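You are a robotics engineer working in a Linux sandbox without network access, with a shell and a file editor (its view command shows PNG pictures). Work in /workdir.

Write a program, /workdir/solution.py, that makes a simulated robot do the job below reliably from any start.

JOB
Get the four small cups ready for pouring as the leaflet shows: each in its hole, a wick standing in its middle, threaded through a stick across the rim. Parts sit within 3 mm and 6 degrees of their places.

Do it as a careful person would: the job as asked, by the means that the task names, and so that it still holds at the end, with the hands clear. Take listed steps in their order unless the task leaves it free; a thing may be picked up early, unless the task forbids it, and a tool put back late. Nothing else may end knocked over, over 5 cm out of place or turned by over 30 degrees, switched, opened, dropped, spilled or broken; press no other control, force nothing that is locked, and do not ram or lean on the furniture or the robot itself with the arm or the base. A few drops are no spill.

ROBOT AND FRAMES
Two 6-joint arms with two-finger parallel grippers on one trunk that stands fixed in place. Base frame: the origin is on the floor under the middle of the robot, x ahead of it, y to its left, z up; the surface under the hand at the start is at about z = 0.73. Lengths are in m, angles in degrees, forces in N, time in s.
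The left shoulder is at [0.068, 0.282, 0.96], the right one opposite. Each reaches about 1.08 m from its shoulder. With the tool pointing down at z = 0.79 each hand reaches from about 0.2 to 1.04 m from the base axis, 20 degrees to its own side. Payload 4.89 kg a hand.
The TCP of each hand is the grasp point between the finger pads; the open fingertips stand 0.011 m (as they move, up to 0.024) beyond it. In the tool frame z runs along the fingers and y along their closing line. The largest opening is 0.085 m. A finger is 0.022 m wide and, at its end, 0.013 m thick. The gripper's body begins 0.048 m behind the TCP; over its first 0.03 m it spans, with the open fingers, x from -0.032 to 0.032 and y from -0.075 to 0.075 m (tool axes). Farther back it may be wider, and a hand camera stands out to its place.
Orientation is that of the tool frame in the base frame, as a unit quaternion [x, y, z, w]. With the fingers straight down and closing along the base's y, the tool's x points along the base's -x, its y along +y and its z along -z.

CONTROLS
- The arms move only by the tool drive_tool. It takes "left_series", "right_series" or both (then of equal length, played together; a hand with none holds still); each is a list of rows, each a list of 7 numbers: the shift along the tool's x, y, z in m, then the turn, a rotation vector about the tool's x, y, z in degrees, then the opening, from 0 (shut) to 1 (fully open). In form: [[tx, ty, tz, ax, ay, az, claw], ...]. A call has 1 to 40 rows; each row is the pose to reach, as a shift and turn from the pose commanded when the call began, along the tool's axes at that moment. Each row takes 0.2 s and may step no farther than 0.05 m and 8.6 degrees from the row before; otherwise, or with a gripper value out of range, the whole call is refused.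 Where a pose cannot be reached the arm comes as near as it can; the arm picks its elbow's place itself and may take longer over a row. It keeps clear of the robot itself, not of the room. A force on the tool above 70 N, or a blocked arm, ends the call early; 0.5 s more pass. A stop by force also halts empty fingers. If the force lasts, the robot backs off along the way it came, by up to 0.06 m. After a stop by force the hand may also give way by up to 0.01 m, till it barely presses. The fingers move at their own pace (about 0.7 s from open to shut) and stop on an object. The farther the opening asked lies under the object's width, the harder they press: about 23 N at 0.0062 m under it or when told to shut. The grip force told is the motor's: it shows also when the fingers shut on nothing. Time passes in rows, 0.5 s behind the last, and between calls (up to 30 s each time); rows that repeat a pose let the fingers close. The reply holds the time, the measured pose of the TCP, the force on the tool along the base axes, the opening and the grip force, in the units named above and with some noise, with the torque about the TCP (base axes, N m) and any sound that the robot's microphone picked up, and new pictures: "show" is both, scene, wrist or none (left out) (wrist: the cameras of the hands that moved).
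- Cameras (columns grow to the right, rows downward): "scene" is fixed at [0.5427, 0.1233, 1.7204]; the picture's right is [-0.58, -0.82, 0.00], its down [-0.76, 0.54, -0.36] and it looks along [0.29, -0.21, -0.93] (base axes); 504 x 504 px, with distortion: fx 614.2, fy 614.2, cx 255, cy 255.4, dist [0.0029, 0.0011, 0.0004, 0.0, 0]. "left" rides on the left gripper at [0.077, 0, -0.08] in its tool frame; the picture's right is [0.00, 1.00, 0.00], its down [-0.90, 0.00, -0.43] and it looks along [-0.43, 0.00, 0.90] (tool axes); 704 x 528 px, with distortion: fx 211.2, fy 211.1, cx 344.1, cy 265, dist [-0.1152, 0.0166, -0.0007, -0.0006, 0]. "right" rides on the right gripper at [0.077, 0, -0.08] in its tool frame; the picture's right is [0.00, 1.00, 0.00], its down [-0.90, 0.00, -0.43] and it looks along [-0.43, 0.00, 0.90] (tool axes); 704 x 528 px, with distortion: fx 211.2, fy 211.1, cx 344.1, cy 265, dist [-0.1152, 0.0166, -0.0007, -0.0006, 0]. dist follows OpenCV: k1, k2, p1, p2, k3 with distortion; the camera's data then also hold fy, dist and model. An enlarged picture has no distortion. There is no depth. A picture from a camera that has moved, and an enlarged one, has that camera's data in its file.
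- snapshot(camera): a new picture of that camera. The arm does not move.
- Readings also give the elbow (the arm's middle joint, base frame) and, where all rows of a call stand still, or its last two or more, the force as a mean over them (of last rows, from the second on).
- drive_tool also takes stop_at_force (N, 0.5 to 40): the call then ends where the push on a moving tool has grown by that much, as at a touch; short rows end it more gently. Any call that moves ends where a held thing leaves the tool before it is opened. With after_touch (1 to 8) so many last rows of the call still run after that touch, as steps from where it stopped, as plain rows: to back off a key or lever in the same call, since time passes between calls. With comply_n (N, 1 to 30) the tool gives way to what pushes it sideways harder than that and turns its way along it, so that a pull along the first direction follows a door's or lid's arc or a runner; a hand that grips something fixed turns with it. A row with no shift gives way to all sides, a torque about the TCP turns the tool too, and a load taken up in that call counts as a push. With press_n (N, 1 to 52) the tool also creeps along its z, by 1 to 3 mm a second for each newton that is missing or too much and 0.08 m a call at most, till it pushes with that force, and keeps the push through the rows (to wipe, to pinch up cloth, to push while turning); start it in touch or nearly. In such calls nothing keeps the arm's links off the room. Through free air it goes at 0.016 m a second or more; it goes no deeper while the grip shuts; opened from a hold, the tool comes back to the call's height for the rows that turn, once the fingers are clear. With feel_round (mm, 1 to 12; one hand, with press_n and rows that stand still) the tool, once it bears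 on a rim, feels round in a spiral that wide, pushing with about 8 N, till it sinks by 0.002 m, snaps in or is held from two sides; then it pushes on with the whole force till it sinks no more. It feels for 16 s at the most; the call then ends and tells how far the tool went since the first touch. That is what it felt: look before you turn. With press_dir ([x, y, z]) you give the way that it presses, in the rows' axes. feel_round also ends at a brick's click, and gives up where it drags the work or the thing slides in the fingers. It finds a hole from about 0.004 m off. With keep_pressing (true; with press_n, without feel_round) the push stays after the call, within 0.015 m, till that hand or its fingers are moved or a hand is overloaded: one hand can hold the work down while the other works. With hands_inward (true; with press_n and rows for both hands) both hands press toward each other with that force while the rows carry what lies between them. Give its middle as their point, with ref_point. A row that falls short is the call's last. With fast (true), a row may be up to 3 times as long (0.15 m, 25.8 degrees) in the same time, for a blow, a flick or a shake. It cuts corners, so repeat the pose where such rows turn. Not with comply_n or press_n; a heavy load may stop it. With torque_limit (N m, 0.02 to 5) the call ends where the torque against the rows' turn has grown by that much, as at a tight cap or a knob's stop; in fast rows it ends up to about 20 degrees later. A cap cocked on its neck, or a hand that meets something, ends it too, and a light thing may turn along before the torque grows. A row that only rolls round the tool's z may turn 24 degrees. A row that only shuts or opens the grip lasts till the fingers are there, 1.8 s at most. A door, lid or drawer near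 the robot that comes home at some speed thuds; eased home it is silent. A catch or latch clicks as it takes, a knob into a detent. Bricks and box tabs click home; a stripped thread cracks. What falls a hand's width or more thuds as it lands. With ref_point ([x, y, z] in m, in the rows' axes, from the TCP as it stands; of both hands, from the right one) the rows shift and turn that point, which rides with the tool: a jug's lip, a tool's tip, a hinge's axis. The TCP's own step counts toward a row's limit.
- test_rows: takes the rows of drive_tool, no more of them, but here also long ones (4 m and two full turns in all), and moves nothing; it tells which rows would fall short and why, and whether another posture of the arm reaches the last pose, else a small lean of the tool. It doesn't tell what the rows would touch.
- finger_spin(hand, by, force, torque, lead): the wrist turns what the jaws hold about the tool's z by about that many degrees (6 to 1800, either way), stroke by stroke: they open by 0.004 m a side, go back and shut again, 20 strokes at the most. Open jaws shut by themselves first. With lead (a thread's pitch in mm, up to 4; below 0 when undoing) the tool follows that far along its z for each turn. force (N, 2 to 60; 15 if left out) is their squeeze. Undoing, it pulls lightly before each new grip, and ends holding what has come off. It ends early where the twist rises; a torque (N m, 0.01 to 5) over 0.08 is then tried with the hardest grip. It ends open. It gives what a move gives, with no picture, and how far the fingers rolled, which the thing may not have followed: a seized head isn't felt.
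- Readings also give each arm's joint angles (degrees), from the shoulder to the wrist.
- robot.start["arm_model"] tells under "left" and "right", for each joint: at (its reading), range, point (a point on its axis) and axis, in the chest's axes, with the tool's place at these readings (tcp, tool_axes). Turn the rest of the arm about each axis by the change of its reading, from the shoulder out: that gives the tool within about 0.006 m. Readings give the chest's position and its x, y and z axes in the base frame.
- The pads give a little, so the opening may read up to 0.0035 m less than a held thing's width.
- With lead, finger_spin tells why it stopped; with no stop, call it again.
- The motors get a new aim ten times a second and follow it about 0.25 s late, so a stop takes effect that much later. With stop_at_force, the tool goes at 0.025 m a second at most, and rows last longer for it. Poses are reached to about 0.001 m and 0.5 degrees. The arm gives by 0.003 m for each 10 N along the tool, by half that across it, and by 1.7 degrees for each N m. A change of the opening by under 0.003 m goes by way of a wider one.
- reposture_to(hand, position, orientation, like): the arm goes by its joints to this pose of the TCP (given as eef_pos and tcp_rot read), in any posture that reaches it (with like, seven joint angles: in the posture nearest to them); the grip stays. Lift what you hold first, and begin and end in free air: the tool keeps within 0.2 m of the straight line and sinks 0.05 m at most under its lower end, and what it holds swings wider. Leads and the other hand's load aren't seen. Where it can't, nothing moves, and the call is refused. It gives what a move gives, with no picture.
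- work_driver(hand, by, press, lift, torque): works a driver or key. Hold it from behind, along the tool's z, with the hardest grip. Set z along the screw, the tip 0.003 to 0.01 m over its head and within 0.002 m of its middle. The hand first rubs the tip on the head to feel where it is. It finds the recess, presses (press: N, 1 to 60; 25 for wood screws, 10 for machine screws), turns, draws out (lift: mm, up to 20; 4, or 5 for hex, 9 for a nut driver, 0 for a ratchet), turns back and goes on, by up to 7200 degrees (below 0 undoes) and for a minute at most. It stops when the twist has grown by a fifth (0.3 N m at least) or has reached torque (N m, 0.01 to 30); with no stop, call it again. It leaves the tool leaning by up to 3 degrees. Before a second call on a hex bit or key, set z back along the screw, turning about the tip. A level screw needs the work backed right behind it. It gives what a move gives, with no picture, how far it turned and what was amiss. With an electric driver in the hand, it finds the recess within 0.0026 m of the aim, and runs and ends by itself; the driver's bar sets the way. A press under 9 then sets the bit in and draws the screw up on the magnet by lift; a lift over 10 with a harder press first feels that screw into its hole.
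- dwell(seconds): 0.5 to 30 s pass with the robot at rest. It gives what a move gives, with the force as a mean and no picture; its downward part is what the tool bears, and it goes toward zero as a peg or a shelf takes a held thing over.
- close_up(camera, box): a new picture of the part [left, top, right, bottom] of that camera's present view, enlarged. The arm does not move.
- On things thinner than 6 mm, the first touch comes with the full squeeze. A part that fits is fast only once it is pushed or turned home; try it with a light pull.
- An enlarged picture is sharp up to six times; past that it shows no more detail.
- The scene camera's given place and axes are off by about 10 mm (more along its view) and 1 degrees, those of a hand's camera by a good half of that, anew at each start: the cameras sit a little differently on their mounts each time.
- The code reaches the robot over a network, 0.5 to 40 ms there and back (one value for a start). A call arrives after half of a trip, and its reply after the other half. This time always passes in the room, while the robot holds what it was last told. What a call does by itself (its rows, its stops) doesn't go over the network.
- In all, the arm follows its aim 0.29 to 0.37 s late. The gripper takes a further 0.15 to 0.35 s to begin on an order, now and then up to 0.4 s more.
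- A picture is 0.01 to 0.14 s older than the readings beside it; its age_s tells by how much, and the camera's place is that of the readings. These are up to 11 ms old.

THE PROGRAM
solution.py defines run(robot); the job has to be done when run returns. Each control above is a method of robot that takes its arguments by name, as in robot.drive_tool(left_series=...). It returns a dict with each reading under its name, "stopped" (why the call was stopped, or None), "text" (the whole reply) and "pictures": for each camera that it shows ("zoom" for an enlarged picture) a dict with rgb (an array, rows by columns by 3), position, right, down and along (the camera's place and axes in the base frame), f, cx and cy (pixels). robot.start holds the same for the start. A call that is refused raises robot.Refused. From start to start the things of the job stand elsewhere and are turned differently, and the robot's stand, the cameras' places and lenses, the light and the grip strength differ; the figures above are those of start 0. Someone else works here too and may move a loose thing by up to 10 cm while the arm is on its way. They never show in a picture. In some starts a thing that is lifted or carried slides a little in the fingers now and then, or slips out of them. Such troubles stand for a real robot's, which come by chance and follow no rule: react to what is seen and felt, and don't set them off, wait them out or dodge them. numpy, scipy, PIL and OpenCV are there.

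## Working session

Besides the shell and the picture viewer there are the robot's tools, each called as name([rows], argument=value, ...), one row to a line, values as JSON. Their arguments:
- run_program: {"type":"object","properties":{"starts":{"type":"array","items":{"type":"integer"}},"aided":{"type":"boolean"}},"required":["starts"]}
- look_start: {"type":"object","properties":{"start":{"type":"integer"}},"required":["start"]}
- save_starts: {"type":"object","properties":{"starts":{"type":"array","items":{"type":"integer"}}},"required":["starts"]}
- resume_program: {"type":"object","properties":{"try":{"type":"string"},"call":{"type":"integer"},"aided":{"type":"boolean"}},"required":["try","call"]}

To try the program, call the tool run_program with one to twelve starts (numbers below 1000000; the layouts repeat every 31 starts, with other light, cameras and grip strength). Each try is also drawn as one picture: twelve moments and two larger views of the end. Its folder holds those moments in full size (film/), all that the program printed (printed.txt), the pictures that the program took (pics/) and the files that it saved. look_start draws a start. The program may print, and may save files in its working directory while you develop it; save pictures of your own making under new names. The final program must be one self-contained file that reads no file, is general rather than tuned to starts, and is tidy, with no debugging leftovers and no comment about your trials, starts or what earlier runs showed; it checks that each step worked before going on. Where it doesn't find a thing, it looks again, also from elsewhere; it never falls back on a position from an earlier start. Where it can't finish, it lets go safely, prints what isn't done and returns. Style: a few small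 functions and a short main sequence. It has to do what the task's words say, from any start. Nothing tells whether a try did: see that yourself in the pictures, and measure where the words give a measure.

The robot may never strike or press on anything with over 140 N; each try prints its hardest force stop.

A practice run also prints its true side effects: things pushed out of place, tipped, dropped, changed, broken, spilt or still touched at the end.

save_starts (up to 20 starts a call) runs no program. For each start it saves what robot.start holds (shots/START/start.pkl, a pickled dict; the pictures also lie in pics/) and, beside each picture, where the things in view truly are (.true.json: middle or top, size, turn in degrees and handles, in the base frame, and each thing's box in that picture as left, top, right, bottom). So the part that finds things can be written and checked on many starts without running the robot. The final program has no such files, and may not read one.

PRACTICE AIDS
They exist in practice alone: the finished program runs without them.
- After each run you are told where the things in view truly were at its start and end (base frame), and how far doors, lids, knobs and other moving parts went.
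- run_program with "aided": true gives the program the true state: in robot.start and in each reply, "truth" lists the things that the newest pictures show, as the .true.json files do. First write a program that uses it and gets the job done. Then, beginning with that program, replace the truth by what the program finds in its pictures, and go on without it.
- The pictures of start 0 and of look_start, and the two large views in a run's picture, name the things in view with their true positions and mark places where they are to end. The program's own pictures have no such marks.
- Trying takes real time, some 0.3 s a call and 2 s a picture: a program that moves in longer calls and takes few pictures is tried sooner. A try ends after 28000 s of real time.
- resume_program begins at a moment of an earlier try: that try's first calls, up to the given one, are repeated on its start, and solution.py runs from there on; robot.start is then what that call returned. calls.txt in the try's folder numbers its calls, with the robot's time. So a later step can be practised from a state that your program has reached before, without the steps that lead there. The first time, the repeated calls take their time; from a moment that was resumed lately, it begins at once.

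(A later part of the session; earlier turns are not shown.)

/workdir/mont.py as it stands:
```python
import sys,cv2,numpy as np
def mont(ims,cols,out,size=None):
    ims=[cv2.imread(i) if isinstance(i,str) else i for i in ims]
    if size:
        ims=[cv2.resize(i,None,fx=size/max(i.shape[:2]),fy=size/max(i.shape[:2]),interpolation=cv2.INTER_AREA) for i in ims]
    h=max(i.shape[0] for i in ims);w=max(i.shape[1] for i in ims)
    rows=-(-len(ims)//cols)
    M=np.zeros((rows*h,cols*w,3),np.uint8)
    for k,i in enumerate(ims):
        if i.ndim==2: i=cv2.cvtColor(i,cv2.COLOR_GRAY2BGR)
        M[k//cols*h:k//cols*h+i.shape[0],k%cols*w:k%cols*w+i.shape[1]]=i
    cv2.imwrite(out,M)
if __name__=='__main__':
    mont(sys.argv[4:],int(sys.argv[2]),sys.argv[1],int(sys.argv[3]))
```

```bash
cd /workdir; cat src/20_view.py; cat dv.py; ls runs/031_start1027 | head; ls runs/031_start1027/* | head -30
```

```text
# ---------------------------------------------------------------- pictures

class View:
    """An undistorted picture from a hand's camera, with the tool's pose at that moment."""

    def __init__(self, picture, hand, tool):
        self.hand, self.tool = hand, tool
        self.focal, self.centre = picture["f"], np.array([picture["cx"], picture["cy"]])
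        rgb = picture["rgb"].astype(np.float32)
        self.image = cv2.GaussianBlur(rgb / np.float32(np.percentile(rgb, 70) + 1), (0, 0), 0.7)
        self.hidden_below = np.full(rgb.shape[:2], np.inf, np.float32)
        self.hidden_below[3:-3, 3:-3] = 0
        for part in finger_parts(hand.width):
            self.hide(apply(tool, part), 0.001 if hand.calibrated else 0.008)

    @property
    def camera(self):
        return self.tool @ CAMERA_MOUNT @ self.hand.mount_error

    @property
    def eye(self):
        return self.camera[:3, 3]

    @property
    def clear(self):
        return np.uint8(self.hidden_below == 0)

    def pixels(self, points):
        seen = apply(inverse(self.camera), points)
        return seen[..., :2] / np.maximum(seen[..., 2:], 0.01) * self.focal + self.centre

    def points_at(self, pixels, z):
        """The points on a level plane that are seen at some pixels."""
        sights = np.insert((pixels - self.centre) / self.focal, 2, 1, axis=-1) @ self.camera[:3, :3].T
        return self.eye + sights * (z - self.eye[2]) / np.minimum(sights[..., 2:], -0.1)

    def pixel_size(self, points):
        return apply(inverse(self.camera), points)[..., 2] / self.focal

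    def outline(self, points):
        return cv2.convexHull(np.clip(self.pixels(points), -5000, 5000).round().astype(np.int32))

    def hide(self, corners, margin, window=None):
        """Leave out of account what a convex body covers below its top, but for a window in it."""
        grown = (corners[:, None] + block(margin, margin, -margin, margin)).reshape(-1, 3)
        cover = cv2.fillConvexPoly(np.zeros_like(self.hidden_below), self.outline(grown), corners[:, 2].max())
        if window is not None:
            cv2.fillConvexPoly(cover, self.outline(window), 0)
        self.hidden_below = np.maximum(self.hidden_below, cover)

    def sees(self, points):
        column, row = np.clip(self.pixels(points).round(), 0, np.array(self.image.shape[1::-1]) - 1).astype(int).T
        return points[..., 2] > self.hidden_below[row, column].T

    def colours(self, pixels):
        """The colours at a two-dimensional array of pixels."""
        found = cv2.remap(self.image, pixels.astype(np.float32), None, cv2.INTER_LINEAR,
                          borderMode=cv2.BORDER_REPLICATE)
        return found.reshape(*pixels.shape[:2], -1)

    def onto_level(self, points, z):
        """Where the lines of sight through points meet a level plane."""
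        sight = points - self.eye
        return self.eye + sight * (z - self.eye[2]) / sight[..., 2:]

    def with_image(self, image):
        other = copy.copy(self)
        other.image = image
        return other


def saturated(contrast):
    return contrast ** 2 / (contrast ** 2 + 0.06 ** 2)


def find_edges(view, thing, pose, reach):
    """Look across each edge of a thing for the picture's edge, about as far as reach.

    A thing's tint asks for edges whose inside holds more of that colour mix; without one, any edge will do.
    Gives the points, their normals, the offsets found, the edges' strengths and the pixel size.
    """
    points, normals = thing.edges(apply(inverse(pose), view.eye))
    points, normals = apply(pose, points), normals @ pose[:3, :3].T
    seen = view.sees(points)
    points, normals = points[seen], normals[seen]
    if not len(points):
        return points, normals, np.zeros(0), np.zeros(0), np.zeros(0)
    pixel = view.pixel_size(points)
    steps, reach = np.linspace(-3, 3, 37), np.maximum(reach, pixel)
    middle = view.pixels(points)[:, None]
    across = (view.pixels(points + 1e-4 * normals)[:, None] - middle) / 1e-4
    line = middle + across * (reach[:, None] * steps)[..., None]
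    span = across * np.maximum(1.1 * pixel, reach / 8)[:, None, None]
    inner, outer = view.colours(line - span), view.colours(line + span)
    if thing.tint is None:
        contrast = np.linalg.norm(inner - outer, axis=2) / np.sqrt(3)
    else:
        contrast = np.maximum((inner - outer) @ np.array(thing.tint), 0)
    contrast = contrast / (0.3 + 0.7 * inner.mean(axis=(1, 2)))[:, None]
    before, here, after = contrast[:, :-2], contrast[:, 1:-1], contrast[:, 2:]
    strength = saturated(here) * (here >= before) * (here >= after)
    best = np.arange(len(points)), np.argmax(strength * np.exp(-steps[1:-1] ** 2 / 2), axis=1)
    between = (before - after)[best] / np.minimum(2 * (before + after - 2 * here)[best], -1e-6)
    offsets = (steps[1:-1][best[1]] + np.clip(between, -0.5, 0.5) / 6) * reach
    return points, normals, offsets, strength[best], pixel


def robust_step(rows, offsets, strengths, pixel, reach, prior, slack):
    """The change that explains the offsets best, heeding no stray ones; slack ties it to a prior."""
    change = np.zeros(rows.shape[1])
    scale, hold = np.maximum(reach / 2, pixel / 2), 1 / np.square(slack)
    for _ in range(4):
        weights = strengths / (1 + ((offsets - rows @ change) / scale) ** 2) / (2 * np.maximum(reach / 2, pixel)) ** 2
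        change = np.linalg.solve(rows.T * weights @ rows + np.diag(hold), rows.T * weights @ offsets + hold * prior)
    return change


def motion_rows(points, normals, pivot):
    """How a small shift and a small turn about a pivot move edges along their normals."""
    return np.c_[normals, np.cross(points - pivot, normals)]


FREE = (0.02, 0.02, 0.02, 0.3, 0.3, 0.3)
LEVEL = (0.02, 0.02, 1e-6, 1e-6, 1e-6, 0.3)
UPRIGHT = (0.01, 0.01, 1e-4, 0.002, 0.002, 0.01)


def fit(thing, pose, views, reach, finest=0.0003, slack=FREE):
    """Draw a pose onto the edges in the views, looking ever less far for them; slack counts at the thing's anchor."""
    total, anchor = np.zeros(6), thing.anchor
    for distance in np.geomspace(reach, finest, 4 + int(2 * np.log2(reach / finest))):
        found = [find_edges(view, thing, pose, distance) for view in views]
        points, normals, offsets, strengths, pixel = map(np.concatenate, zip(*found))
        change = robust_step(motion_rows(points, normals, (pose @ anchor)[:3, 3]), offsets, strengths, pixel,
                             distance, -total, slack)
        pose, total = nudged(pose @ anchor, change) @ inverse(anchor), total + change
    return pose


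def support(thing, pose, views):
    """The share of a thing's edges in view that the pictures bear out, and the number of those edges."""
    found = [find_edges(view, thing, pose, 0.0005) for view in views]
    _, _, offsets, strengths, pixel = map(np.concatenate, zip(*found))
    borne_out = strengths * np.exp(-(offsets / np.maximum(0.0006, pixel)) ** 2)
    return borne_out.sum() / max(len(offsets), 40), len(offsets)


class Area:
    """A level grid of cells about a centre; rows run along x and columns along y."""

    def __init__(self, centre, half, step):
        self.centre, self.half, self.step = np.array(centre), half, step
        self.corner = self.centre - [*half, 0]
        self.shape = [int(2 * length / step) + 1 for length in half]

    def raised(self, rise, step=0.002):
        return Area(self.centre + rise * UP, self.half, step)

    def resample(self, view, image, rise=0.0):
        """An image of a view as seen from straight above, with zeros where the view shows nothing."""
        lens = np.array([[view.focal, 0, view.centre[0]], [0, view.focal, view.centre[1]], [0, 0, 1]])
        cells = np.c_[[0, self.step, 0, 0], [self.step, 0, 0, 0], [*self.corner + rise * UP, 1]]
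        return cv2.warpPerspective(image, lens @ inverse(view.camera)[:3] @ cells, self.shape[::-1],
                                   flags=cv2.INTER_LINEAR | cv2.WARP_INVERSE_MAP)

    def peaks(self, scores, count, spacing):
        """The cells and positions of the highest scores, no two nearer than spacing."""
        scores, found, gap = scores.copy(), [], int(spacing / self.step)
        for _ in range(count):
            row, column = np.unravel_index(np.argmax(scores), scores.shape)
            found.append(((row, column), self.corner + self.step * np.array([row, column, 0])))
            scores[max(row - gap, 0):row + gap + 1, max(column - gap, 0):column + gap + 1] = -np.inf
        return found


def match_outline(view, thing, area, attitudes, count):
    """The likeliest poses of a thing, from sliding its outline over the view as seen from above."""
    plan = cv2.GaussianBlur(area.resample(view, view.image @ np.float32(thing.tint)), (0, 0), 1.2)
    slopes = np.stack(np.gradient(plan)) * cv2.erode(area.resample(view, view.clear), np.ones((9, 9)))
    slopes /= np.linalg.norm(slopes, axis=0) + 0.012
    maps = []
    for attitude in attitudes:
        pose = shift(*area.centre) @ attitude
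        points, normals = thing.edges(apply(inverse(pose), view.eye))
        on_plan = view.onto_level(apply(pose, points), area.centre[2])
        inward = unit(view.onto_level(apply(pose, points - 1e-4 * normals), area.centre[2]) - on_plan)
        cells = np.round((on_plan - area.centre)[:, :2] / area.step).astype(int)
        size = np.abs(cells).max(axis=0)
        kernels = np.zeros((2, *(2 * size + 1)), np.float32)
        for axis in (0, 1):
            np.add.at(kernels[axis], tuple((cells + size).T), inward[:, axis] / len(cells))
        maps.append(sum(cv2.filter2D(slopes[axis], -1, kernels[axis], borderType=cv2.BORDER_CONSTANT)
                        for axis in (0, 1)))
    best = np.argmax(maps, axis=0)
    return [shift(*position) @ attitudes[best[cell]]
            for cell, position in area.peaks(np.max(maps, axis=0), count, 0.02)]


def calibrate(hand, holder, views, doubt=0.008):
    """Find how the hand's camera really sits on its mount, from views of the holder's holes."""
    pose, total = holder.pose, np.zeros(12)
    slack = (0.02, 0.02, 0.02, 1e-6, 1e-6, 0.1, 0.01, 0.01, 0.01, 0.02, 0.02, 0.02)
    for reach in np.geomspace(doubt, 0.0003, 14):
        found = []
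        for view in views:
            points, normals, *rest = find_edges(view, holder, pose, reach)
            of_camera = motion_rows(points, normals, view.eye) @ np.kron(np.eye(2), view.camera[:3, :3])
            found.append((np.c_[motion_rows(points, normals, pose[:3, 3]), -of_camera], *rest))
        change = robust_step(*map(np.concatenate, zip(*found)), reach, -total, slack)
        pose, total = nudged(pose, change[:6]), total + change
        hand.mount_error = hand.mount_error @ nudged(np.eye(4), change[6:])
    return pose
import glob,pickle,time,sys
exec(compile(''.join(open(f).read() for f in sorted(glob.glob('/workdir/src/*.py'))),'src','exec'))
from mont import mont
np.set_printoptions(precision=2,suppress=True,linewidth=170)
class FH:
    def __init__(s,side): s.side=side;s.sign=np.sign(SHOULDERS[side][1]);s.mount_error=np.eye(4);s.calibrated=True;s.width=0.085;s.load=None;s.cast=np.float32([1,1,1]);s.wall=-np.inf
    reaches=Hand.reaches;facing=Hand.facing
class Log:
    def __init__(s,run):
        s.L=[e for f in sorted(glob.glob(f'/workdir/runs/{run}/log*.pkl')) for e in pickle.load(open(f,'rb'))];s.hands={k:FH(k) for k in('left','right')}
        for e in s.L: s.hands[e['side']].mount_error=e['mount']
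    def __len__(s): return len(s.L)
    def __getitem__(s,k):
        if isinstance(k,slice): return [s[i] for i in range(*k.indices(len(s.L)))]
        e=s.L[k];h=s.hands[e['side']];h.width=e['width'];p=dict(e['pic']);p['rgb']=cv2.imdecode(p['jpg'],1)
        v=View(p,h,e['tool']);v.e=e;v.rgb=p['rgb'];v.index=k;return v
def fits(v):
    out=[]
    for n,P,w in v.e.get('fits',[]):
        t=Cup('blue',P) if n=='Cup' else globals()[n](P);t.narrowing=w;out.append(t)
    return out
def draw(v,things=None,s=1,crop=False,mask=True):
    things=fits(v) if things is None else things
    im=cv2.resize(v.rgb[:,:,::-1],None,fx=s,fy=s,interpolation=cv2.INTER_CUBIC).copy();A=[]
    if mask:
        for c in cv2.findContours(v.clear,cv2.RETR_LIST,cv2.CHAIN_APPROX_SIMPLE)[0]: cv2.polylines(im,[(c*s).astype(np.int32)],True,(255,255,0),1)
    for t in things:
        P=apply(t.pose,t.edges(apply(inverse(t.pose),v.eye))[0]);U=(v.pixels(P)+.5)*s-.5;A.append(U)
        for u in U:
            if abs(u).max()<1e4: cv2.circle(im,tuple(int(round(a*16)) for a in u),18,(255,0,0),-1,cv2.LINE_AA,4)
    if crop and A:
        A=np.vstack(A);a=np.clip(A.min(0)-25,0,None).astype(int);b=np.clip(A.max(0)+25,30,None).astype(int);c=im[a[1]:b[1],a[0]:b[0]]
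        if c.size: im=c.copy()
    cv2.putText(im,str(v.index),(5,25),0,0.9,(255,0,255),2)
    return im
def pp(T): return '%.1f %.1f %.1f yaw %.2f tilt %.1f'%(*T[:3,3]*1000,heading(T[:3,0]),angle_between(T[:3,2],UP))
def bench_of(L):
    b=Bench.__new__(Bench);b.hands=list(L.hands.values());b.holder,b.board,b.leaflet=Holder(),Board(),Leaflet();b.loose=[];b.stations=[{} for _ in range(4)];b.at_work=None
    c=[t['centre'] for e in L.L for t in e['truth'] if 'holder' in t['name']]
    if c: b.holder.pose=shift(*c[0][:2],0.767)
    return b
def sweeps(L,k,k2=None):
    k2=k+9 if k2 is None else k2
    return [dict(above=L[a:a+3],slanting=L[a+3:a+6]) for a in(k,k2)]
if __name__=='__main__':
    L=Log(sys.argv[1]);ks=[int(k) for a in sys.argv[4:] for k in (range(*map(int,a.split(':'))) if ':' in a else [a])]
    mont([draw(L[k]) for k in ks],int(sys.argv[2]),'/workdir/v/a.png',int(sys.argv[3]))
calls.txt
film
film.png
log100.pkl
log101.pkl
log102.pkl
log103.pkl
log104.pkl
log105.pkl
log106.pkl
runs/031_start1027/calls.txt
runs/031_start1027/film.png
runs/031_start1027/log100.pkl
runs/031_start1027/log101.pkl
runs/031_start1027/log102.pkl
runs/031_start1027/log103.pkl
runs/031_start1027/log104.pkl
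runs/031_start1027/log105.pkl
runs/031_start1027/log106.pkl
runs/031_start1027/printed.txt
runs/031_start1027/solution.py

runs/031_start1027/film:
00_0s.png
01_52s.png
02_119s.png
03_257s.png
04_400s.png
05_548s.png
06_851s.png
07_1131s.png
08_1398s.png
09_1720s.png
10_2018s.png
11_2393s.png

runs/031_start1027/pics:
000_left.json
000_left.png
000_right.json
```

```bash
cd /workdir; cat src/30_things.py | sed -n 1,175p; cat dev.py | head -120
```

```text
# ---------------------------------------------------------------- the things

def rim_edges(points, outward, eye):
    """Level edges, with their normals across the line of sight."""
    normals = unit(np.cross(points - eye, np.cross(UP, outward)))
    return points, normals * np.sign(eye[2] - points[:, 2:])


def tube_edges(points, tangents, radius, eye):
    """Both flanks of a round tube."""
    normals = unit(np.cross(points - eye, tangents))
    return np.r_[points + radius * normals, points - radius * normals], np.r_[normals, -normals]


def rounded_outline(half_x, half_y, radius, z, spacing):
    """Points along a level rectangle with round corners, and the outward direction at each."""
    corners, outward = ring(radius, z, 4 * max(int(radius / spacing * 1.6), 1))
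    parts = [(corners + np.sign(outward) * [half_x - radius, half_y - radius, 0], outward)]
    for (x, y), length, out in (((1, 0), half_y, half_x), ((0, 1), half_x, half_y)):
        count = round(2 * (length - radius) / spacing)
        along = (np.arange(count)[:, None] - (count - 1) / 2) * spacing
        for normal in np.array([[x, y, 0.0], [-x, -y, 0.0]]):
            parts.append((along * [y, x, 0] + out * normal + z * UP, np.ones_like(along) * normal))
    return joined(*parts)


def joined(*parts):
    return tuple(map(np.concatenate, zip(*parts)))


def chosen(part, keep):
    return part[0][keep], part[1][keep]


def faces(part, eye):
    """Which points of an outline have their outer side towards the eye."""
    return np.sum((eye - part[0]) * part[1], axis=1) > 0


def outside(*excesses):
    """The signed distance to a solid, given how far points exceed each of its half sizes."""
    beyond = np.sqrt(sum(np.maximum(excess, 0) ** 2 for excess in excesses))
    return beyond + np.minimum(functools.reduce(np.maximum, excesses), 0)


def box_distance(points, half_x, half_y, low, high):
    x, y, z = points.T
    return outside(np.abs(x) - half_x, np.abs(y) - half_y, np.maximum(low - z, z - high))


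def cone_distance(points, low_radius, high_radius, height):
    x, y, z = points.T
    radius = low_radius + (high_radius - low_radius) * np.clip(z / height, 0, 1)
    return outside(np.sqrt(x ** 2 + y ** 2) - radius, np.maximum(-z, z - height))


Grip = namedtuple("Grip", "tool opening squeeze cost")
ALL_ROUND = yaws(0, 360, 15)


def both_ways(*angles):
    return sorted({sign * angle for angle in angles for sign in (1, -1)}, key=abs)


def pivot(height, angle):
    """A turn about the closing line of fingers that hold a thing at a height."""
    return shift(z=height) @ turn(y=angle) @ shift(z=-height)


def tip_grip(point, swing, opening, squeeze, cost, pose=np.eye(4)):
    """A grip that brings the lowest part of the fingertips to a point, for a thing at a pose."""
    tool = tool_frame(0, swing)
    lowest = np.array([0.011 * np.sign(swing), 0, fingertip(opening)])
    return Grip(inverse(pose) @ placed(tool, point - apply(tool, lowest)), opening, squeeze, cost)


class Thing:
    """A rigid thing. In its own frame it has edges(eye), distance(points) and points on its hull.

    For seeing it:
      tint       the colour mix of which it holds more than what is round it, if any
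      slack      how far a fit may shift and turn it (in radians); held_slack counts in the fingers, at its anchor
      doubtful   the share of its edges that must be seen for it to be there; from plain on, the search ends
      jolts      the ways in which it may have shifted
    For handling it:
      grips      the ways to hold it, with the fingers' closing line sloping by most_roll at the most
      spins      the turns that leave it looking the same; attitudes are those in which it rests
      rise       the height of its place over the bottom of a hole; it has to sit there within tolerance
      stops      the heights over its place at which it is looked at, is aimed for the last time, and is let go
      tries      how far along its x each try to put it in its place is aimed aside
    """
    tint, slack, held_slack, anchor = None, FREE, (0.01, 0.01, 0.01, 0.1, 0.1, 0.1), np.eye(4)
    doubtful, plain, jolts = 0.4, 0.62, [np.eye(4)]
    most_roll, tries = 0.4, (0, 0, 0)

    def __init__(self, pose=None):
        self.pose, self.examined = pose, False

    @property
    def position(self):
        return self.pose[:3, 3]

    @property
    def body(self):
        return apply(self.pose, self.hull)

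    @property
    def middle(self):
        return self.body.mean(axis=0)

    @property
    def jolted(self):
        return [self.pose @ self.anchor @ jolt @ inverse(self.anchor) for jolt in self.jolts]

    def clearance(self, points):
        return self.distance((points - self.position) @ self.pose[:3, :3])

    def overlaps(self, points):
        """Whether it shares any ground with the hull of some points, as seen from above."""
        hulls = [cv2.convexHull(np.float32(1000 * corners[:, :2])) for corners in (self.body, points)]
        return cv2.intersectConvexConvex(*hulls)[0] > 0


class Holder(Thing):
    """The origin is the middle of its top; the row of holes runs along y."""
    name, tint, slack, doubtful = "holder", (1.0, -0.8, 0.0), LEVEL, 0.3
    half, height, hole_radius, hole_depth = (0.043, 0.168), 0.028, 0.0271, 0.0199
    holes = [shift(y=0.083 * k) for k in (1.5, 0.5, -0.5, -1.5)]
    hull = block(*half, -height, 0)

    def edges(self, eye):
        border = rounded_outline(*self.half, 0.012, 0, 0.006)
        points, outward = ring(self.hole_radius)
        holes = [(apply(hole, points), -outward) for hole in self.holes]
        return rim_edges(*joined(chosen(border, ~faces(border, eye)), *holes), eye)

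    def distance(self, points):
        return box_distance(points, *self.half, -self.height, 0)


class PaleHolder(Holder):
    """The holder told from its surroundings by its brightness too, for where glare washes out its pink."""
    tint = (1.0, -0.4, 0.0)


class Board(Thing):
    """The origin is the middle of its top; it carries two rails."""
    name, tint = "board", (-1.0, 0.0, 1.0)
    half, height = (0.105, 0.305), 0.009
    rails = [shift(0, -0.213), shift(0, -0.267)]
    rail_size = (0.088, 0.003, 0, 0.012)

    def edges(self, eye):
        return rim_edges(*rounded_outline(self.half[0] - 0.001, self.half[1] - 0.001, 0.012, 0, 0.008), eye)

    def distance(self, points):
        return np.min([box_distance(points, *self.half, -self.height, 0)]
                      + [box_distance(points - rail[:3, 3], *self.rail_size) for rail in self.rails], axis=0)


class Leaflet(Thing):
    """The origin is the middle of its lower edge; it leans back towards x."""
    name, tint = "leaflet", (-0.3, 0.0, 1.0)
    half_width, length, lean = 0.21, 0.31, turn(y=30)
    hull = apply(lean, block(0.002, half_width, 0, length))

    def edges(self, eye):
        along, upward = np.linspace(-self.half_width, self.half_width, 50), np.linspace(0, 0.09, 15)
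        points = np.r_[np.outer(along, [0, 1, 0]), np.outer(upward, UP) + [0, self.half_width, 0],
                       np.outer(upward, UP) - [0, self.half_width, 0]]
        tangents = np.repeat([[0, -1, 0], [0, 0, -1], [0, 0, 1]], [50, 15, 15], axis=0)
        points = apply(self.lean, points)
        return points, unit(np.cross(points - eye, apply(self.lean, tangents)))


# ================================================================ development wrapper
import pickle, time, traceback
np.set_printoptions(precision=1, suppress=True, linewidth=200)
_run = run
MOST_SETBACKS_IN_A_ROW = 4
DEV = dict(log=[], truth=[], bench=None, t0=time.time(), calls=0)
def pp(T): return '(%.1f %.1f %.1f y%.1f t%.1f)' % (*T[:3, 3] * 1000, heading(T[:3, 0]), angle_between(T[:3, 2], UP))
def true_of(thing):
    key = {Cup: 'paper cup', Wick: 'wick', Stick: 'stick', Holder: "holder", PaleHolder: "holder", Board: 'board', Leaflet: 'leaflet'}[type(thing)]
    c = apply(thing.pose, {Cup: 0.031, Wick: 0.045, Holder: -0.014}.get(type(thing), 0) * UP)
    T = [t for t in DEV['truth'] if key in t['name']]
    if not T: return ''
    t = min(T, key=lambda t: np.linalg.norm(c - t['centre']))
    return 'err %s true y%s t%s' % ((c - t['centre']) * 1000, t['yaw'], t['tilt'])
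class Spy:
    def __init__(s, robot): s.robot = robot
    def __getattr__(s, k): return getattr(s.robot, k)
    def close_up(s, **k):
        s.last = s.robot.close_up(**k)
        DEV['now'] = s.last.get('truth', [])
        DEV['truth'] = DEV['now'] + ([t for t in DEV['truth'] if not any(u['name'] == t['name'] and np.linalg.norm(np.subtract(u['centre'], t['centre'])) < 0.002 for u in DEV['now'])] if DEV.get('keep') else [])
        return s.last
    def drive_tool(s, **k):
        r = s.robot.drive_tool(**k); DEV['calls'] += 1; DEV['clock'] = r['clock']
        DEV['n'] = DEV.get('n', 0) + 1
        if r['stopped'] and 'changed by as much' not in str(r['stopped']):
            side = 'left' if 'left_series' in k else 'right'
            print('      stop:', str(r['stopped'])[:90], np.array(r[side + '_eef_pos']) * 1000, r[side + '_wrist_force'])
        if r['stopped']: DEV['touch'] = DEV['calls']
        extra = [l for l in r['text'].splitlines() if 'sound' in l.lower() or 'short' in l.lower() or 'reach' in l.lower()]
        if extra: print('      text:', ' | '.join(extra)[:200])
        return r
_photo = Hand.photograph
def photograph(s, points):
    v = _photo(s, points); DEV['calls'] += 1
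    p = dict(s.robot.last['pictures']['zoom']); p['jpg'] = cv2.imencode('.png', p.pop('rgb'))[1]
    v.index = len(DEV['log'])
    DEV['log'].append(dict(side=s.side, pic=p, tool=v.tool, width=s.width, truth=DEV['now'], mount=s.mount_error, call=DEV['calls'], name=''))
    return v
Hand.photograph = photograph
def traced(name, before=None, after=None):
    f = globals()[name]
    def g(*a, **k):
        if before: before(*a, **k)
        t = time.process_time(); r = f(*a, **k); DEV['dt'] = time.process_time() - t
        if after: after(r, *a, **k)
        return r
    globals()[name] = g
def _bf(r, thing, *a, **k): DEV['share'] = r[0]; DEV.setdefault('shares', []).append(r[0])
traced('best_fit', after=_bf)
def _rel(r, bench, thing, views, *a, **k):
    if not hasattr(views[0], 'index'): return
    held = any(h.load is thing for h in bench.hands)
    h = views[0].hand
    extra = ''
    if held:
        d = inverse(views[0].tool) @ thing.pose
        extra = ' in-hand change %s %s w%.1f' % ((d - h.load_in_tool)[:3, 3] * 1000, rotation_vector(d @ inverse(h.load_in_tool)), h.width * 1000)
    print('    see', 'held' if held else '', thing.name, [v.index for v in views], r, '/'.join('%.2f' % x for x in DEV.pop('shares')[-2:]), pp(thing.pose), true_of(thing) + extra)
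    for v in views: DEV['log'][v.index].setdefault('fits', []).append((type(thing).__name__, thing.pose, getattr(thing, 'narrowing', 1)))
traced('relocate', after=_rel)
traced('relocate_at', after=_rel)
traced('find_level', after=lambda r, thing, *a, **k: print('  level', type(thing).__name__, '%.2f' % r[0], pp(r[1])))
traced('find_holder', after=lambda r, b, *a: print('  holder %.2f' % DEV['share'], pp(b.holder.pose)))
traced('calibrate', after=lambda r, h, H, V, *a: print('  cal', h.side, pp(r), '%.2f' % support(H, r, V)[0], h.mount_error[:3, 3] * 1000, rotation_vector(h.mount_error)))
def _stock(r, b, views, area):
    print('  stock %.0fs' % DEV['dt'], 'views', views[0].index, 'call', DEV['calls'], 'missing', [b.missing(k) for k in KINDS])
    DEV['keep'] = False; DEV.pop('shares', 0)
traced('take_stock', after=_stock)
def _admit(b, things):
    for t in things:
        if not any(coincide(t, o) for o in b.things): print('    found', t.name, pp(t.pose), true_of(t))
traced('admit', before=_admit)
traced('sweep', before=lambda *a, **k: DEV.update(keep=True))
def _plan(p, b, kind):
    if p is None: print('  plan none %.0fs' % DEV['dt']); return
    if not p.thing.examined: return
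    g = p.grip
    if isinstance(p, Drag): print('  DRAG', p.hand.side, pp(p.thing.pose), '->', pp(p.way[-1]), yaw_and_lean(p.start), 'call', DEV['calls']); return
    y, l = yaw_and_lean(p.start @ g.tool); y2, l2 = yaw_and_lean(p.goal @ g.tool)
    print('  plan %.0fs c%.1f' % (DEV['dt'], p.cost), p.hand.side, p.thing.name, '->', p.station if p.station is not None else pp(p.goal), 'grip', g.tool[:3, 3] * 1000, 'open %.0f' % (g.opening * 1000), 'yaw/lean %.0f %.0f -> %.0f %.0f' % (y, np.linalg.norm(l), y2, np.linalg.norm(l2)), 'call', DEV['calls'])
traced('next_plan', after=_plan)
traced('pick', after=lambda r, b, p: print('    picked w%.1f f%.1f' % (p.hand.width * 1000, p.hand.reply[p.hand.side + '_gripper_force']), 'vs plan', (inverse(p.hand.load_in_tool) - p.grip.tool)[:3, 3] * 1000) if r else print('    MOVED before the pick'))
def _aim(r, *a): DEV['aim'] = r
traced('aim', after=_aim)
traced('release', before=lambda b, h: print('    release at', (h.pose - DEV.get('aim', h.pose))[:3, 3] * 1000, 'touch' if DEV.get('touch') == DEV['calls'] else 'no touch', 'call', DEV['calls']))
traced('sits_right', after=lambda r, b, t, i, tol: print('  => %s %d %s' % (t.name, i, r), (t.middle - b.place_for(Cup, i)[:3, 3])[:2] * 1000, 'new' if tol < 0.0028 else 'old'))
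def run(robot):
    try:
        _run(Spy(robot))
    except Exception:
        traceback.print_exc(); print(traceback.format_exc())
    for k in range(0, len(DEV['log']), 60): pickle.dump(DEV['log'][k:k + 60], open('log%d.pkl' % (k // 60 + 100), 'wb'))
    print('real %.0f cpu %.0f clock %.0f calls %d pictures %d' % (time.time() - DEV['t0'], time.process_time(), DEV['clock'], DEV['calls'], len(DEV['log'])))
```

```bash
cd /workdir; python3 dv.py 031_start1027 4 480 0:12
```

```text
(no output)
```

View /workdir/v/a.png

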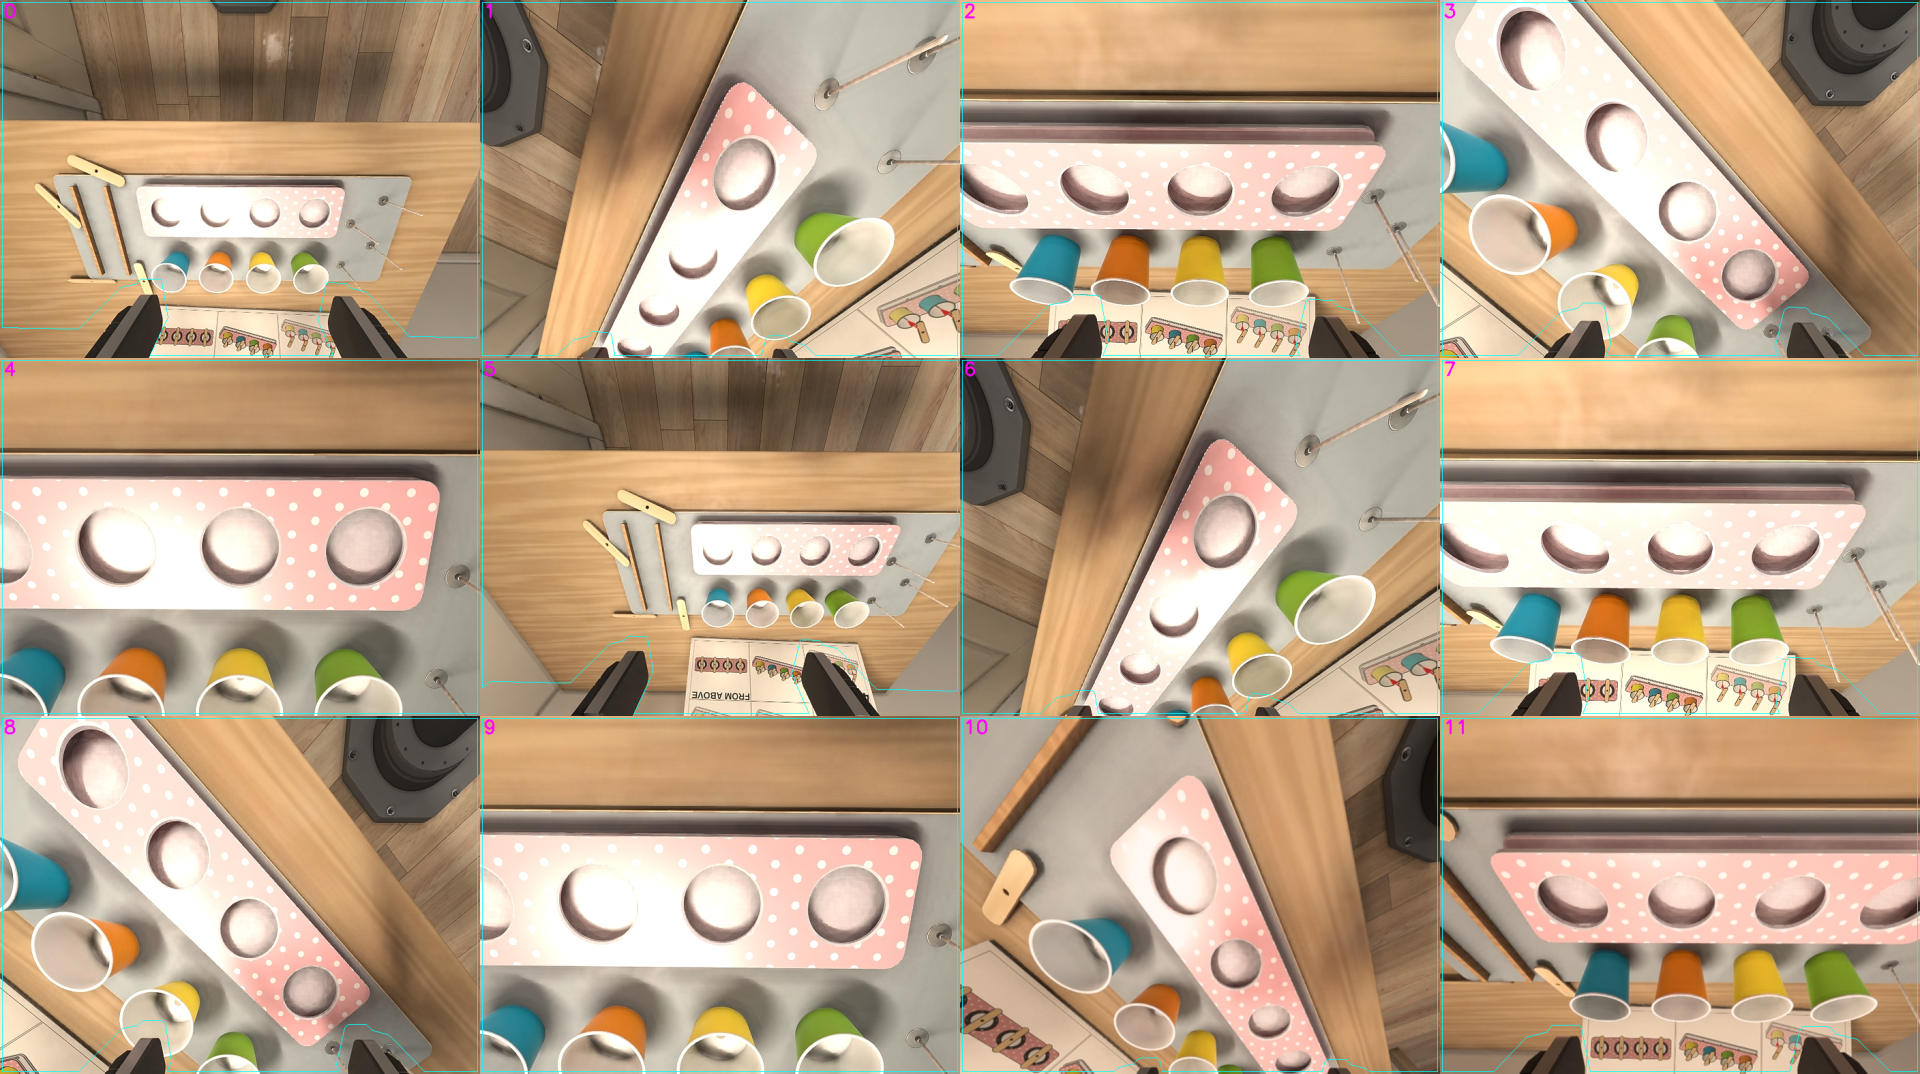

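```bash
cd /workdir; ls runs | tr '\n' ' '; echo; ls runs/*/log100.pkl | wc -l; nproc; free -g | head -2; grep -h "cal left\|cal right" runs/0[23]*/printed.txt | awk '{print $2, $8}' | sort -k2 -n | head -40 | tr '\n' ';'
```

```text
004_start18 005_start22 006_start22 007_start0 007_start10 007_start17 007_start6 008_start17 008_start6 009_start22 009_start6 010_start22 010_start6 011_start0 011_start17 011_start19 011_start22 012_start22 012_start6 013_start2 013_start3 013_start4 013_start5 014_start22 014_start53 015_start12 015_start7 016_start14 016_start8 017_start14 017_start8 018_start0 018_start17 018_start29 018_start4 019_start17 019_start48 020_start17 020_start48 021_start32 021_start38 021_start39 021_start42 021_start49 021_start51 021_start57 021_start61 022_start26 022_start3 023_start26 023_start3 024_start11 025_start73 025_start80 025_start82 025_start92 026_start104 026_start38 026_start40 026_start50 027_start104 027_start44 027_start46 027_start47 027_start56 027_start57 028_start39 028_start52 028_start54 028_start55 028_start58 028_start59 028_start62 028_start63 029_start1012 029_start1013 029_start1014 029_start1015 029_start1016 029_start1017 029_start1018 029_start1019 029_start1020 029_start1021 029_start1022 029_start1023 030_start1016 030_start38 030_start52 030_start82 031_start1014 031_start1024 031_start1025 031_start1026 031_start1027 031_start1028 031_start1029 031_start52 
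34
2
               total        used        free      shared  buff/cache   available
Mem:               3           0           3           0           0           3
left 0.26;left 0.27;left 0.36;left 0.36;right 0.36;left 0.38;right 0.38;left 0.39;right 0.40;left 0.42;left 0.43;left 0.46;right 0.46;right 0.46;left 0.47;left 0.48;left 0.48;right 0.48;right 0.48;right 0.49;right 0.49;right 0.50;right 0.50;left 0.51;right 0.51;right 0.51;right 0.51;left 0.52;left 0.52;right 0.52;right 0.52;left 0.54;right 0.57;right 0.58;right 0.58;right 0.59;right 0.59;right 0.60;right 0.60;right 0.60;
```

```bash
cd /workdir; sed -n 175,316p src/30_things.py; cat src/40_find.py | sed -n 1,60p
```

```text
        return points, unit(np.cross(points - eye, apply(self.lean, tangents)))

    def distance(self, points):
        points = apply(inverse(self.lean), points) - [0.06, 0, 0]
        return box_distance(points, 0.06, self.half_width, -0.06, self.length)


class Cup(Thing):
    """The origin is the middle of its foot; z points to the mouth."""
    height, foot_radius, wall_radius, rim_radius, bead, floor = 0.062, 0.0225, 0.0287, 0.0297, 0.0011, 0.005
    hull = np.r_[ring(foot_radius, 0, 16)[0], ring(rim_radius + bead, height, 16)[0]]
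    spins, rise, stops, tolerance = ALL_ROUND, 0.0, (0.03, 0.005, -0.003), 0.002
    firm_width, narrowing = 0.0577, 1.0
    jolts = [pivot(0.062, angle) @ shift(z=slide)
             for angle in both_ways(0, 10, 22, 40) for slide in both_ways(0, 0.008)]
    attitudes = [np.eye(4)] + [yaw @ turn(y=84) for yaw in yaws(0, 360, 30)]
    grips = [Grip(shift(z=0.062) @ tool_frame(0, swing), 0.073, 0.054, abs(swing) / 30)
             for swing in both_ways(0, 10, 20, 30)]
    grips += [Grip(shift(z=0.056) @ tool_frame(0, swing), 0.076, 0.0535, abs(swing) / 30)
              for swing in both_ways(38, 45, 60, 75, 90, 105, 115)]
    grips += [Grip(shift(z=height) @ tool_frame(0, swing), opening, squeeze, cost)
              for height, opening, squeeze, cost in ((0.04, 0.076, 0.051, 3), (0.02, 0.068, 0.0475, 3.8))
              for swing in both_ways(90, 105, 112, 120, 135)]
    grips += [Grip(shift(0.025, 0, 0.031) @ turn(y=-90) @ turn(z=side) @ turn(y=swing), 0.078, 0.0585, 4)
              for side in (90, -90) for swing in (0, 7.5)]

    def __init__(self, colour, pose=None):
        super().__init__(pose)
        self.colour, self.name = colour, colour + " cup"

    def outer_wall(self, eye):
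        """The wall's two flanks, and which points of a ring lie on the side that is seen."""
        slope = (self.wall_radius - self.foot_radius) / self.height
        spread = np.arccos(np.clip((self.foot_radius + slope * eye[2]) / np.hypot(*eye[:2]), -1, 1))
        angles = np.repeat(np.arctan2(eye[1], eye[0]) + spread * np.array([-1, 1]), 14)
        outward, z = np.c_[np.cos(angles), np.sin(angles), 0 * angles], np.tile(np.linspace(0.002, 0.056, 14), 2)
        flanks = outward * (self.foot_radius + slope * z[:, None]) + np.outer(z, UP), unit(outward - slope * UP)
        return chosen(flanks, np.full(28, 0.3 < spread < 2.8)), ring(1)[1] @ unit(eye * [1, 1, 0]) > np.cos(spread)

    def through_mouth(self, points, eye):
        """How far from the axis the lines of sight to points pass the mouth."""
        if eye[2] <= self.height:
            return np.full(len(points), np.inf)
        crossing = points + (eye - points) * (self.height - points[:, 2:]) / (eye[2] - points[:, 2:])
        return np.hypot(*crossing[:, :2].T)

    def edges(self, eye):
        flanks, front = self.outer_wall(eye)
        wall = joined(flanks, chosen(rim_edges(*ring(self.foot_radius), eye), front | (eye[2] < 0)))
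        points, outward = ring(self.rim_radius, self.height - self.bead)
        rim = tube_edges(points, np.cross(UP, outward), self.bead, eye)
        points, normals = joined(chosen(wall, self.through_mouth(wall[0], eye) > self.rim_radius + 2 * self.bead),
                                 chosen(rim, np.tile(front | (eye[2] > self.height), 2)))
        return points * [1, self.narrowing, 1], normals

    def distance(self, points):
        return cone_distance(points, self.foot_radius, self.rim_radius + self.bead / 2, self.height)

    @property
    def mouth(self):
        return apply(self.pose, ring(self.rim_radius - self.bead, self.height)[0])


class CupPaint(Cup):
    """The coloured part of a cup alone."""
    tint = (1.0,)

    def edges(self, eye):
        flanks, front = self.outer_wall(eye)
        foot = rim_edges(*ring(self.foot_radius), eye)
        lip = rim_edges(*ring(self.rim_radius, self.height - 2 * self.bead), eye)
        return joined(flanks, chosen((foot[0], foot[1] * -np.sign(foot[1][:, 2:])), front),
                      chosen((lip[0], lip[1] * np.sign(lip[1][:, 2:])), front))


class Wick(Thing):
    """The origin is the middle of its tab's underside; z runs along the stem."""
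    name, slack, held_slack = "wick", (0.01, 0.01, 0.002, 0.1, 0.1, 0.1), (0.001, 0.001, 0.001, 0.03, 0.03, 0.03)
    length, radius, tab_radius = 0.09, 0.00125, 0.0088
    hull = np.r_[ring(tab_radius, 0, 8)[0], ring(radius, length / 2, 4)[0], ring(radius, length, 4)[0]]
    spins, rise, stops, tolerance = ALL_ROUND, Cup.floor, (0.066, 0.004, -0.007), 0.0018
    attitudes = [np.eye(4)] + [yaw @ turn(y=94.8) for yaw in yaws(0, 360, 30)]
    jolts = [pivot(0.075, angle) @ shift(z=-slide)
             for angle in both_ways(0, 3, 6, 10, 14, 19, 25) for slide in (0, 0.005, 0.01, 0.015, 0.02)]
    grips = [Grip(shift(z=0.09) @ tool_frame(0, swing), 0.018, 0.0, abs(swing) / 30)
             for swing in (0, 10, -10, 20, 28, 36)]
    grips += [tip_grip(np.array([along, 0, 0.0003]), swing, 0.013, 0.0, 2 + 10 * along, shift(z=0.0088) @ turn(y=94.8))
              for along in (0.074, 0.05, 0.035) for swing in (-57, -49, -41, -20, 0)]
    grips += [tip_grip(np.array([0.019, 0, 0.004]), swing, 0.011, 0.0, 4, shift(z=0.0088) @ turn(y=94.8))
              for swing in both_ways(0, 15, 30)]

    def edges(self, eye):
        stem = tube_edges(np.outer(np.linspace(0.008, self.length - 0.002, 36), UP), UP, self.radius, eye)
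        sight = unit(self.length * UP - eye)
        onward = np.tile(unit(UP - sight[2] * sight), (4, 1))
        tip = (self.length - self.radius) * UP + self.radius * onward, onward
        return joined(stem, tip, rim_edges(*ring(self.tab_radius, 0.0005, 32), eye))

    def distance(self, points):
        return np.minimum(cone_distance(points, self.radius, self.radius, self.length),
                          cone_distance(points, self.tab_radius, self.tab_radius, 0.001))


class Tab(Wick):
    """The foot of a wick alone."""

    def edges(self, eye):
        return rim_edges(*ring(self.tab_radius, 0.0005, 32), eye)


class Stick(Thing):
    """The origin is the middle of its hole; x runs along it and z is up."""
    name, doubtful, plain, held_slack, drags = "stick", 0.5, 0.75, (0.01, 0.01, 0.0002, 0.1, 0.1, 0.1), 0
    half, thickness, hole_radius = (0.0503, 0.009), 0.003, 0.0026
    hull = np.r_[rounded_outline(*half, half[1], -thickness / 2, 0.005)[0],
                 rounded_outline(*half, half[1], thickness / 2, 0.005)[0]]
    top = rounded_outline(*half, half[1], thickness / 2, 0.0025)
    underside = np.concatenate([rounded_outline(half_x, half_y, half_y, -0.0015, 0.0007)[0]
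                                for half_x, half_y in (half, (0.0463, 0.005))])
    spins, rise, stops, tolerance = [np.eye(4), turn(z=180)], Cup.height + thickness / 2, (0.046, 0.037, 0.0), 0.0026
    jolts = [shift(x=slide) @ turn(y=angle)
             for angle in both_ways(0, 14) for slide in both_ways(0, 0.006, 0.012, 0.018, 0.025)]
    attitudes = [turn(z=yaw) for yaw in (0, 30, -30, 60, -60, 90)]
    most_roll, tries = 0.56, both_ways(0, 0.0013, 0.0026)
    grips = [tip_grip(np.array([along, 0, -depth]), swing, opening, 0.012,
                      abs(swing) / 20 + abs(along) / 0.025 + (0.004 - depth) * 100 + (0.028 - opening) * 60)
             for along in both_ways(0, 0.01, 0.02, 0.03, 0.038) for swing in both_ways(0, 8, 16, 24, 32)
             for depth in (0.004, 0.0015) for opening in (0.028, 0.023)]
    presses = [tip_grip(np.array([across, 0, 0.0015]), swing, 0.04, 0.04, 0)
               for swing in both_ways(0, 12, 24) for across in both_ways(0, 0.003, 0.006)]

    def edges(self, eye):
        points, outward = ring(self.hole_radius, self.thickness / 2, 20)
        return rim_edges(*joined(self.top, (points, -outward)), eye)

    def distance(self, points):
        return box_distance(points, *self.half, -self.thickness / 2, self.thickness / 2)


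class LitStick(Stick):
    """A stick that lies in the light, and so is paler than what is round it."""
    tint = (1.0, 0.0, 0.0)


# ---------------------------------------------------------------- finding the things

CUP_HUES = {"orange": (29, 11, 0.64), "green": (84, 19, 0.42), "blue": (192, 22, 0.42), "yellow": (51, 11, 0.45)}


def best_fit(thing, starts, views, reach, enough=1.0, **options):
    """Of the fits from several starts the one with the most evidence, as (supported share, pose)."""
    most, best = -np.inf, (0.0, None)
    for start in starts:
        pose = fit(thing, start, views, reach, **options)
        share, count = support(thing, pose, views)
        evidence = (share - 0.3) * max(count, 40)
        if evidence > most:
            most, best = evidence, (share, pose)
        if best[0] > enough:
            break
    return best


def coincide(thing, other):
    return type(thing) is type(other) and np.mean(other.clearance(thing.body) < 0.005) > 0.3


def distinct(kind, candidates, least):
    """Things at the well supported poses among (support, pose) pairs; no two fill the same room."""
    things = []
    for share, pose in sorted(candidates, key=lambda pair: -pair[0]):
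        thing = kind(pose)
        if share > least and not any(coincide(thing, other) for other in things):
            things.append(thing)
    return things


def painted(view, colour):
    """The view with an image of how much each pixel looks like the paint of a cup."""
    middle, spread, least = CUP_HUES[colour]
    hue, saturation, value = cv2.split(cv2.cvtColor(view.image / view.hand.cast, cv2.COLOR_RGB2HSV))
    likeness = np.exp(-((hue - middle) / spread) ** 4) * np.clip((saturation - least) / 0.16 + 0.5, 0, 1)
    return view.with_image(cv2.GaussianBlur(likeness * (value > 0.15), (0, 0), 1.0))


def find_cup(colour, views, area):
    """The cup of a colour, standing or lying, in a list that is empty if it is not seen."""
    paints, area = [painted(view, colour) for view in views], area.raised(Cup.height / 2)
    plans = [cv2.GaussianBlur(area.resample(view, view.image), (0, 0), 0.012 / area.step) for view in paints]
    attitudes = Cup.attitudes + [turn(y=180)]
    for cell, position in area.peaks(sum(plans), 3, 0.04):
        telling = np.argsort([-plan[cell] for plan in plans])[:5]
        starts = [shift(*position) @ attitude @ shift(z=-Cup.height / 2) for attitude in attitudes]
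        share, pose = best_fit(CupPaint(colour), starts, [paints[k] for k in telling], 0.012, 0.65, finest=0.001)
        if share > 0.22:
            return [Cup(colour, fit(Cup(colour), pose, [views[k] for k in telling], 0.001))]
    return []


def check_guess(bench, thing, guess, view, views, found, rises):
    """The fits in all views that a guess from one view leads to at several heights, unless it is among those found."""
    share, guess = best_fit(thing, [guess], [view], 0.003, finest=0.001, slack=LEVEL)
```

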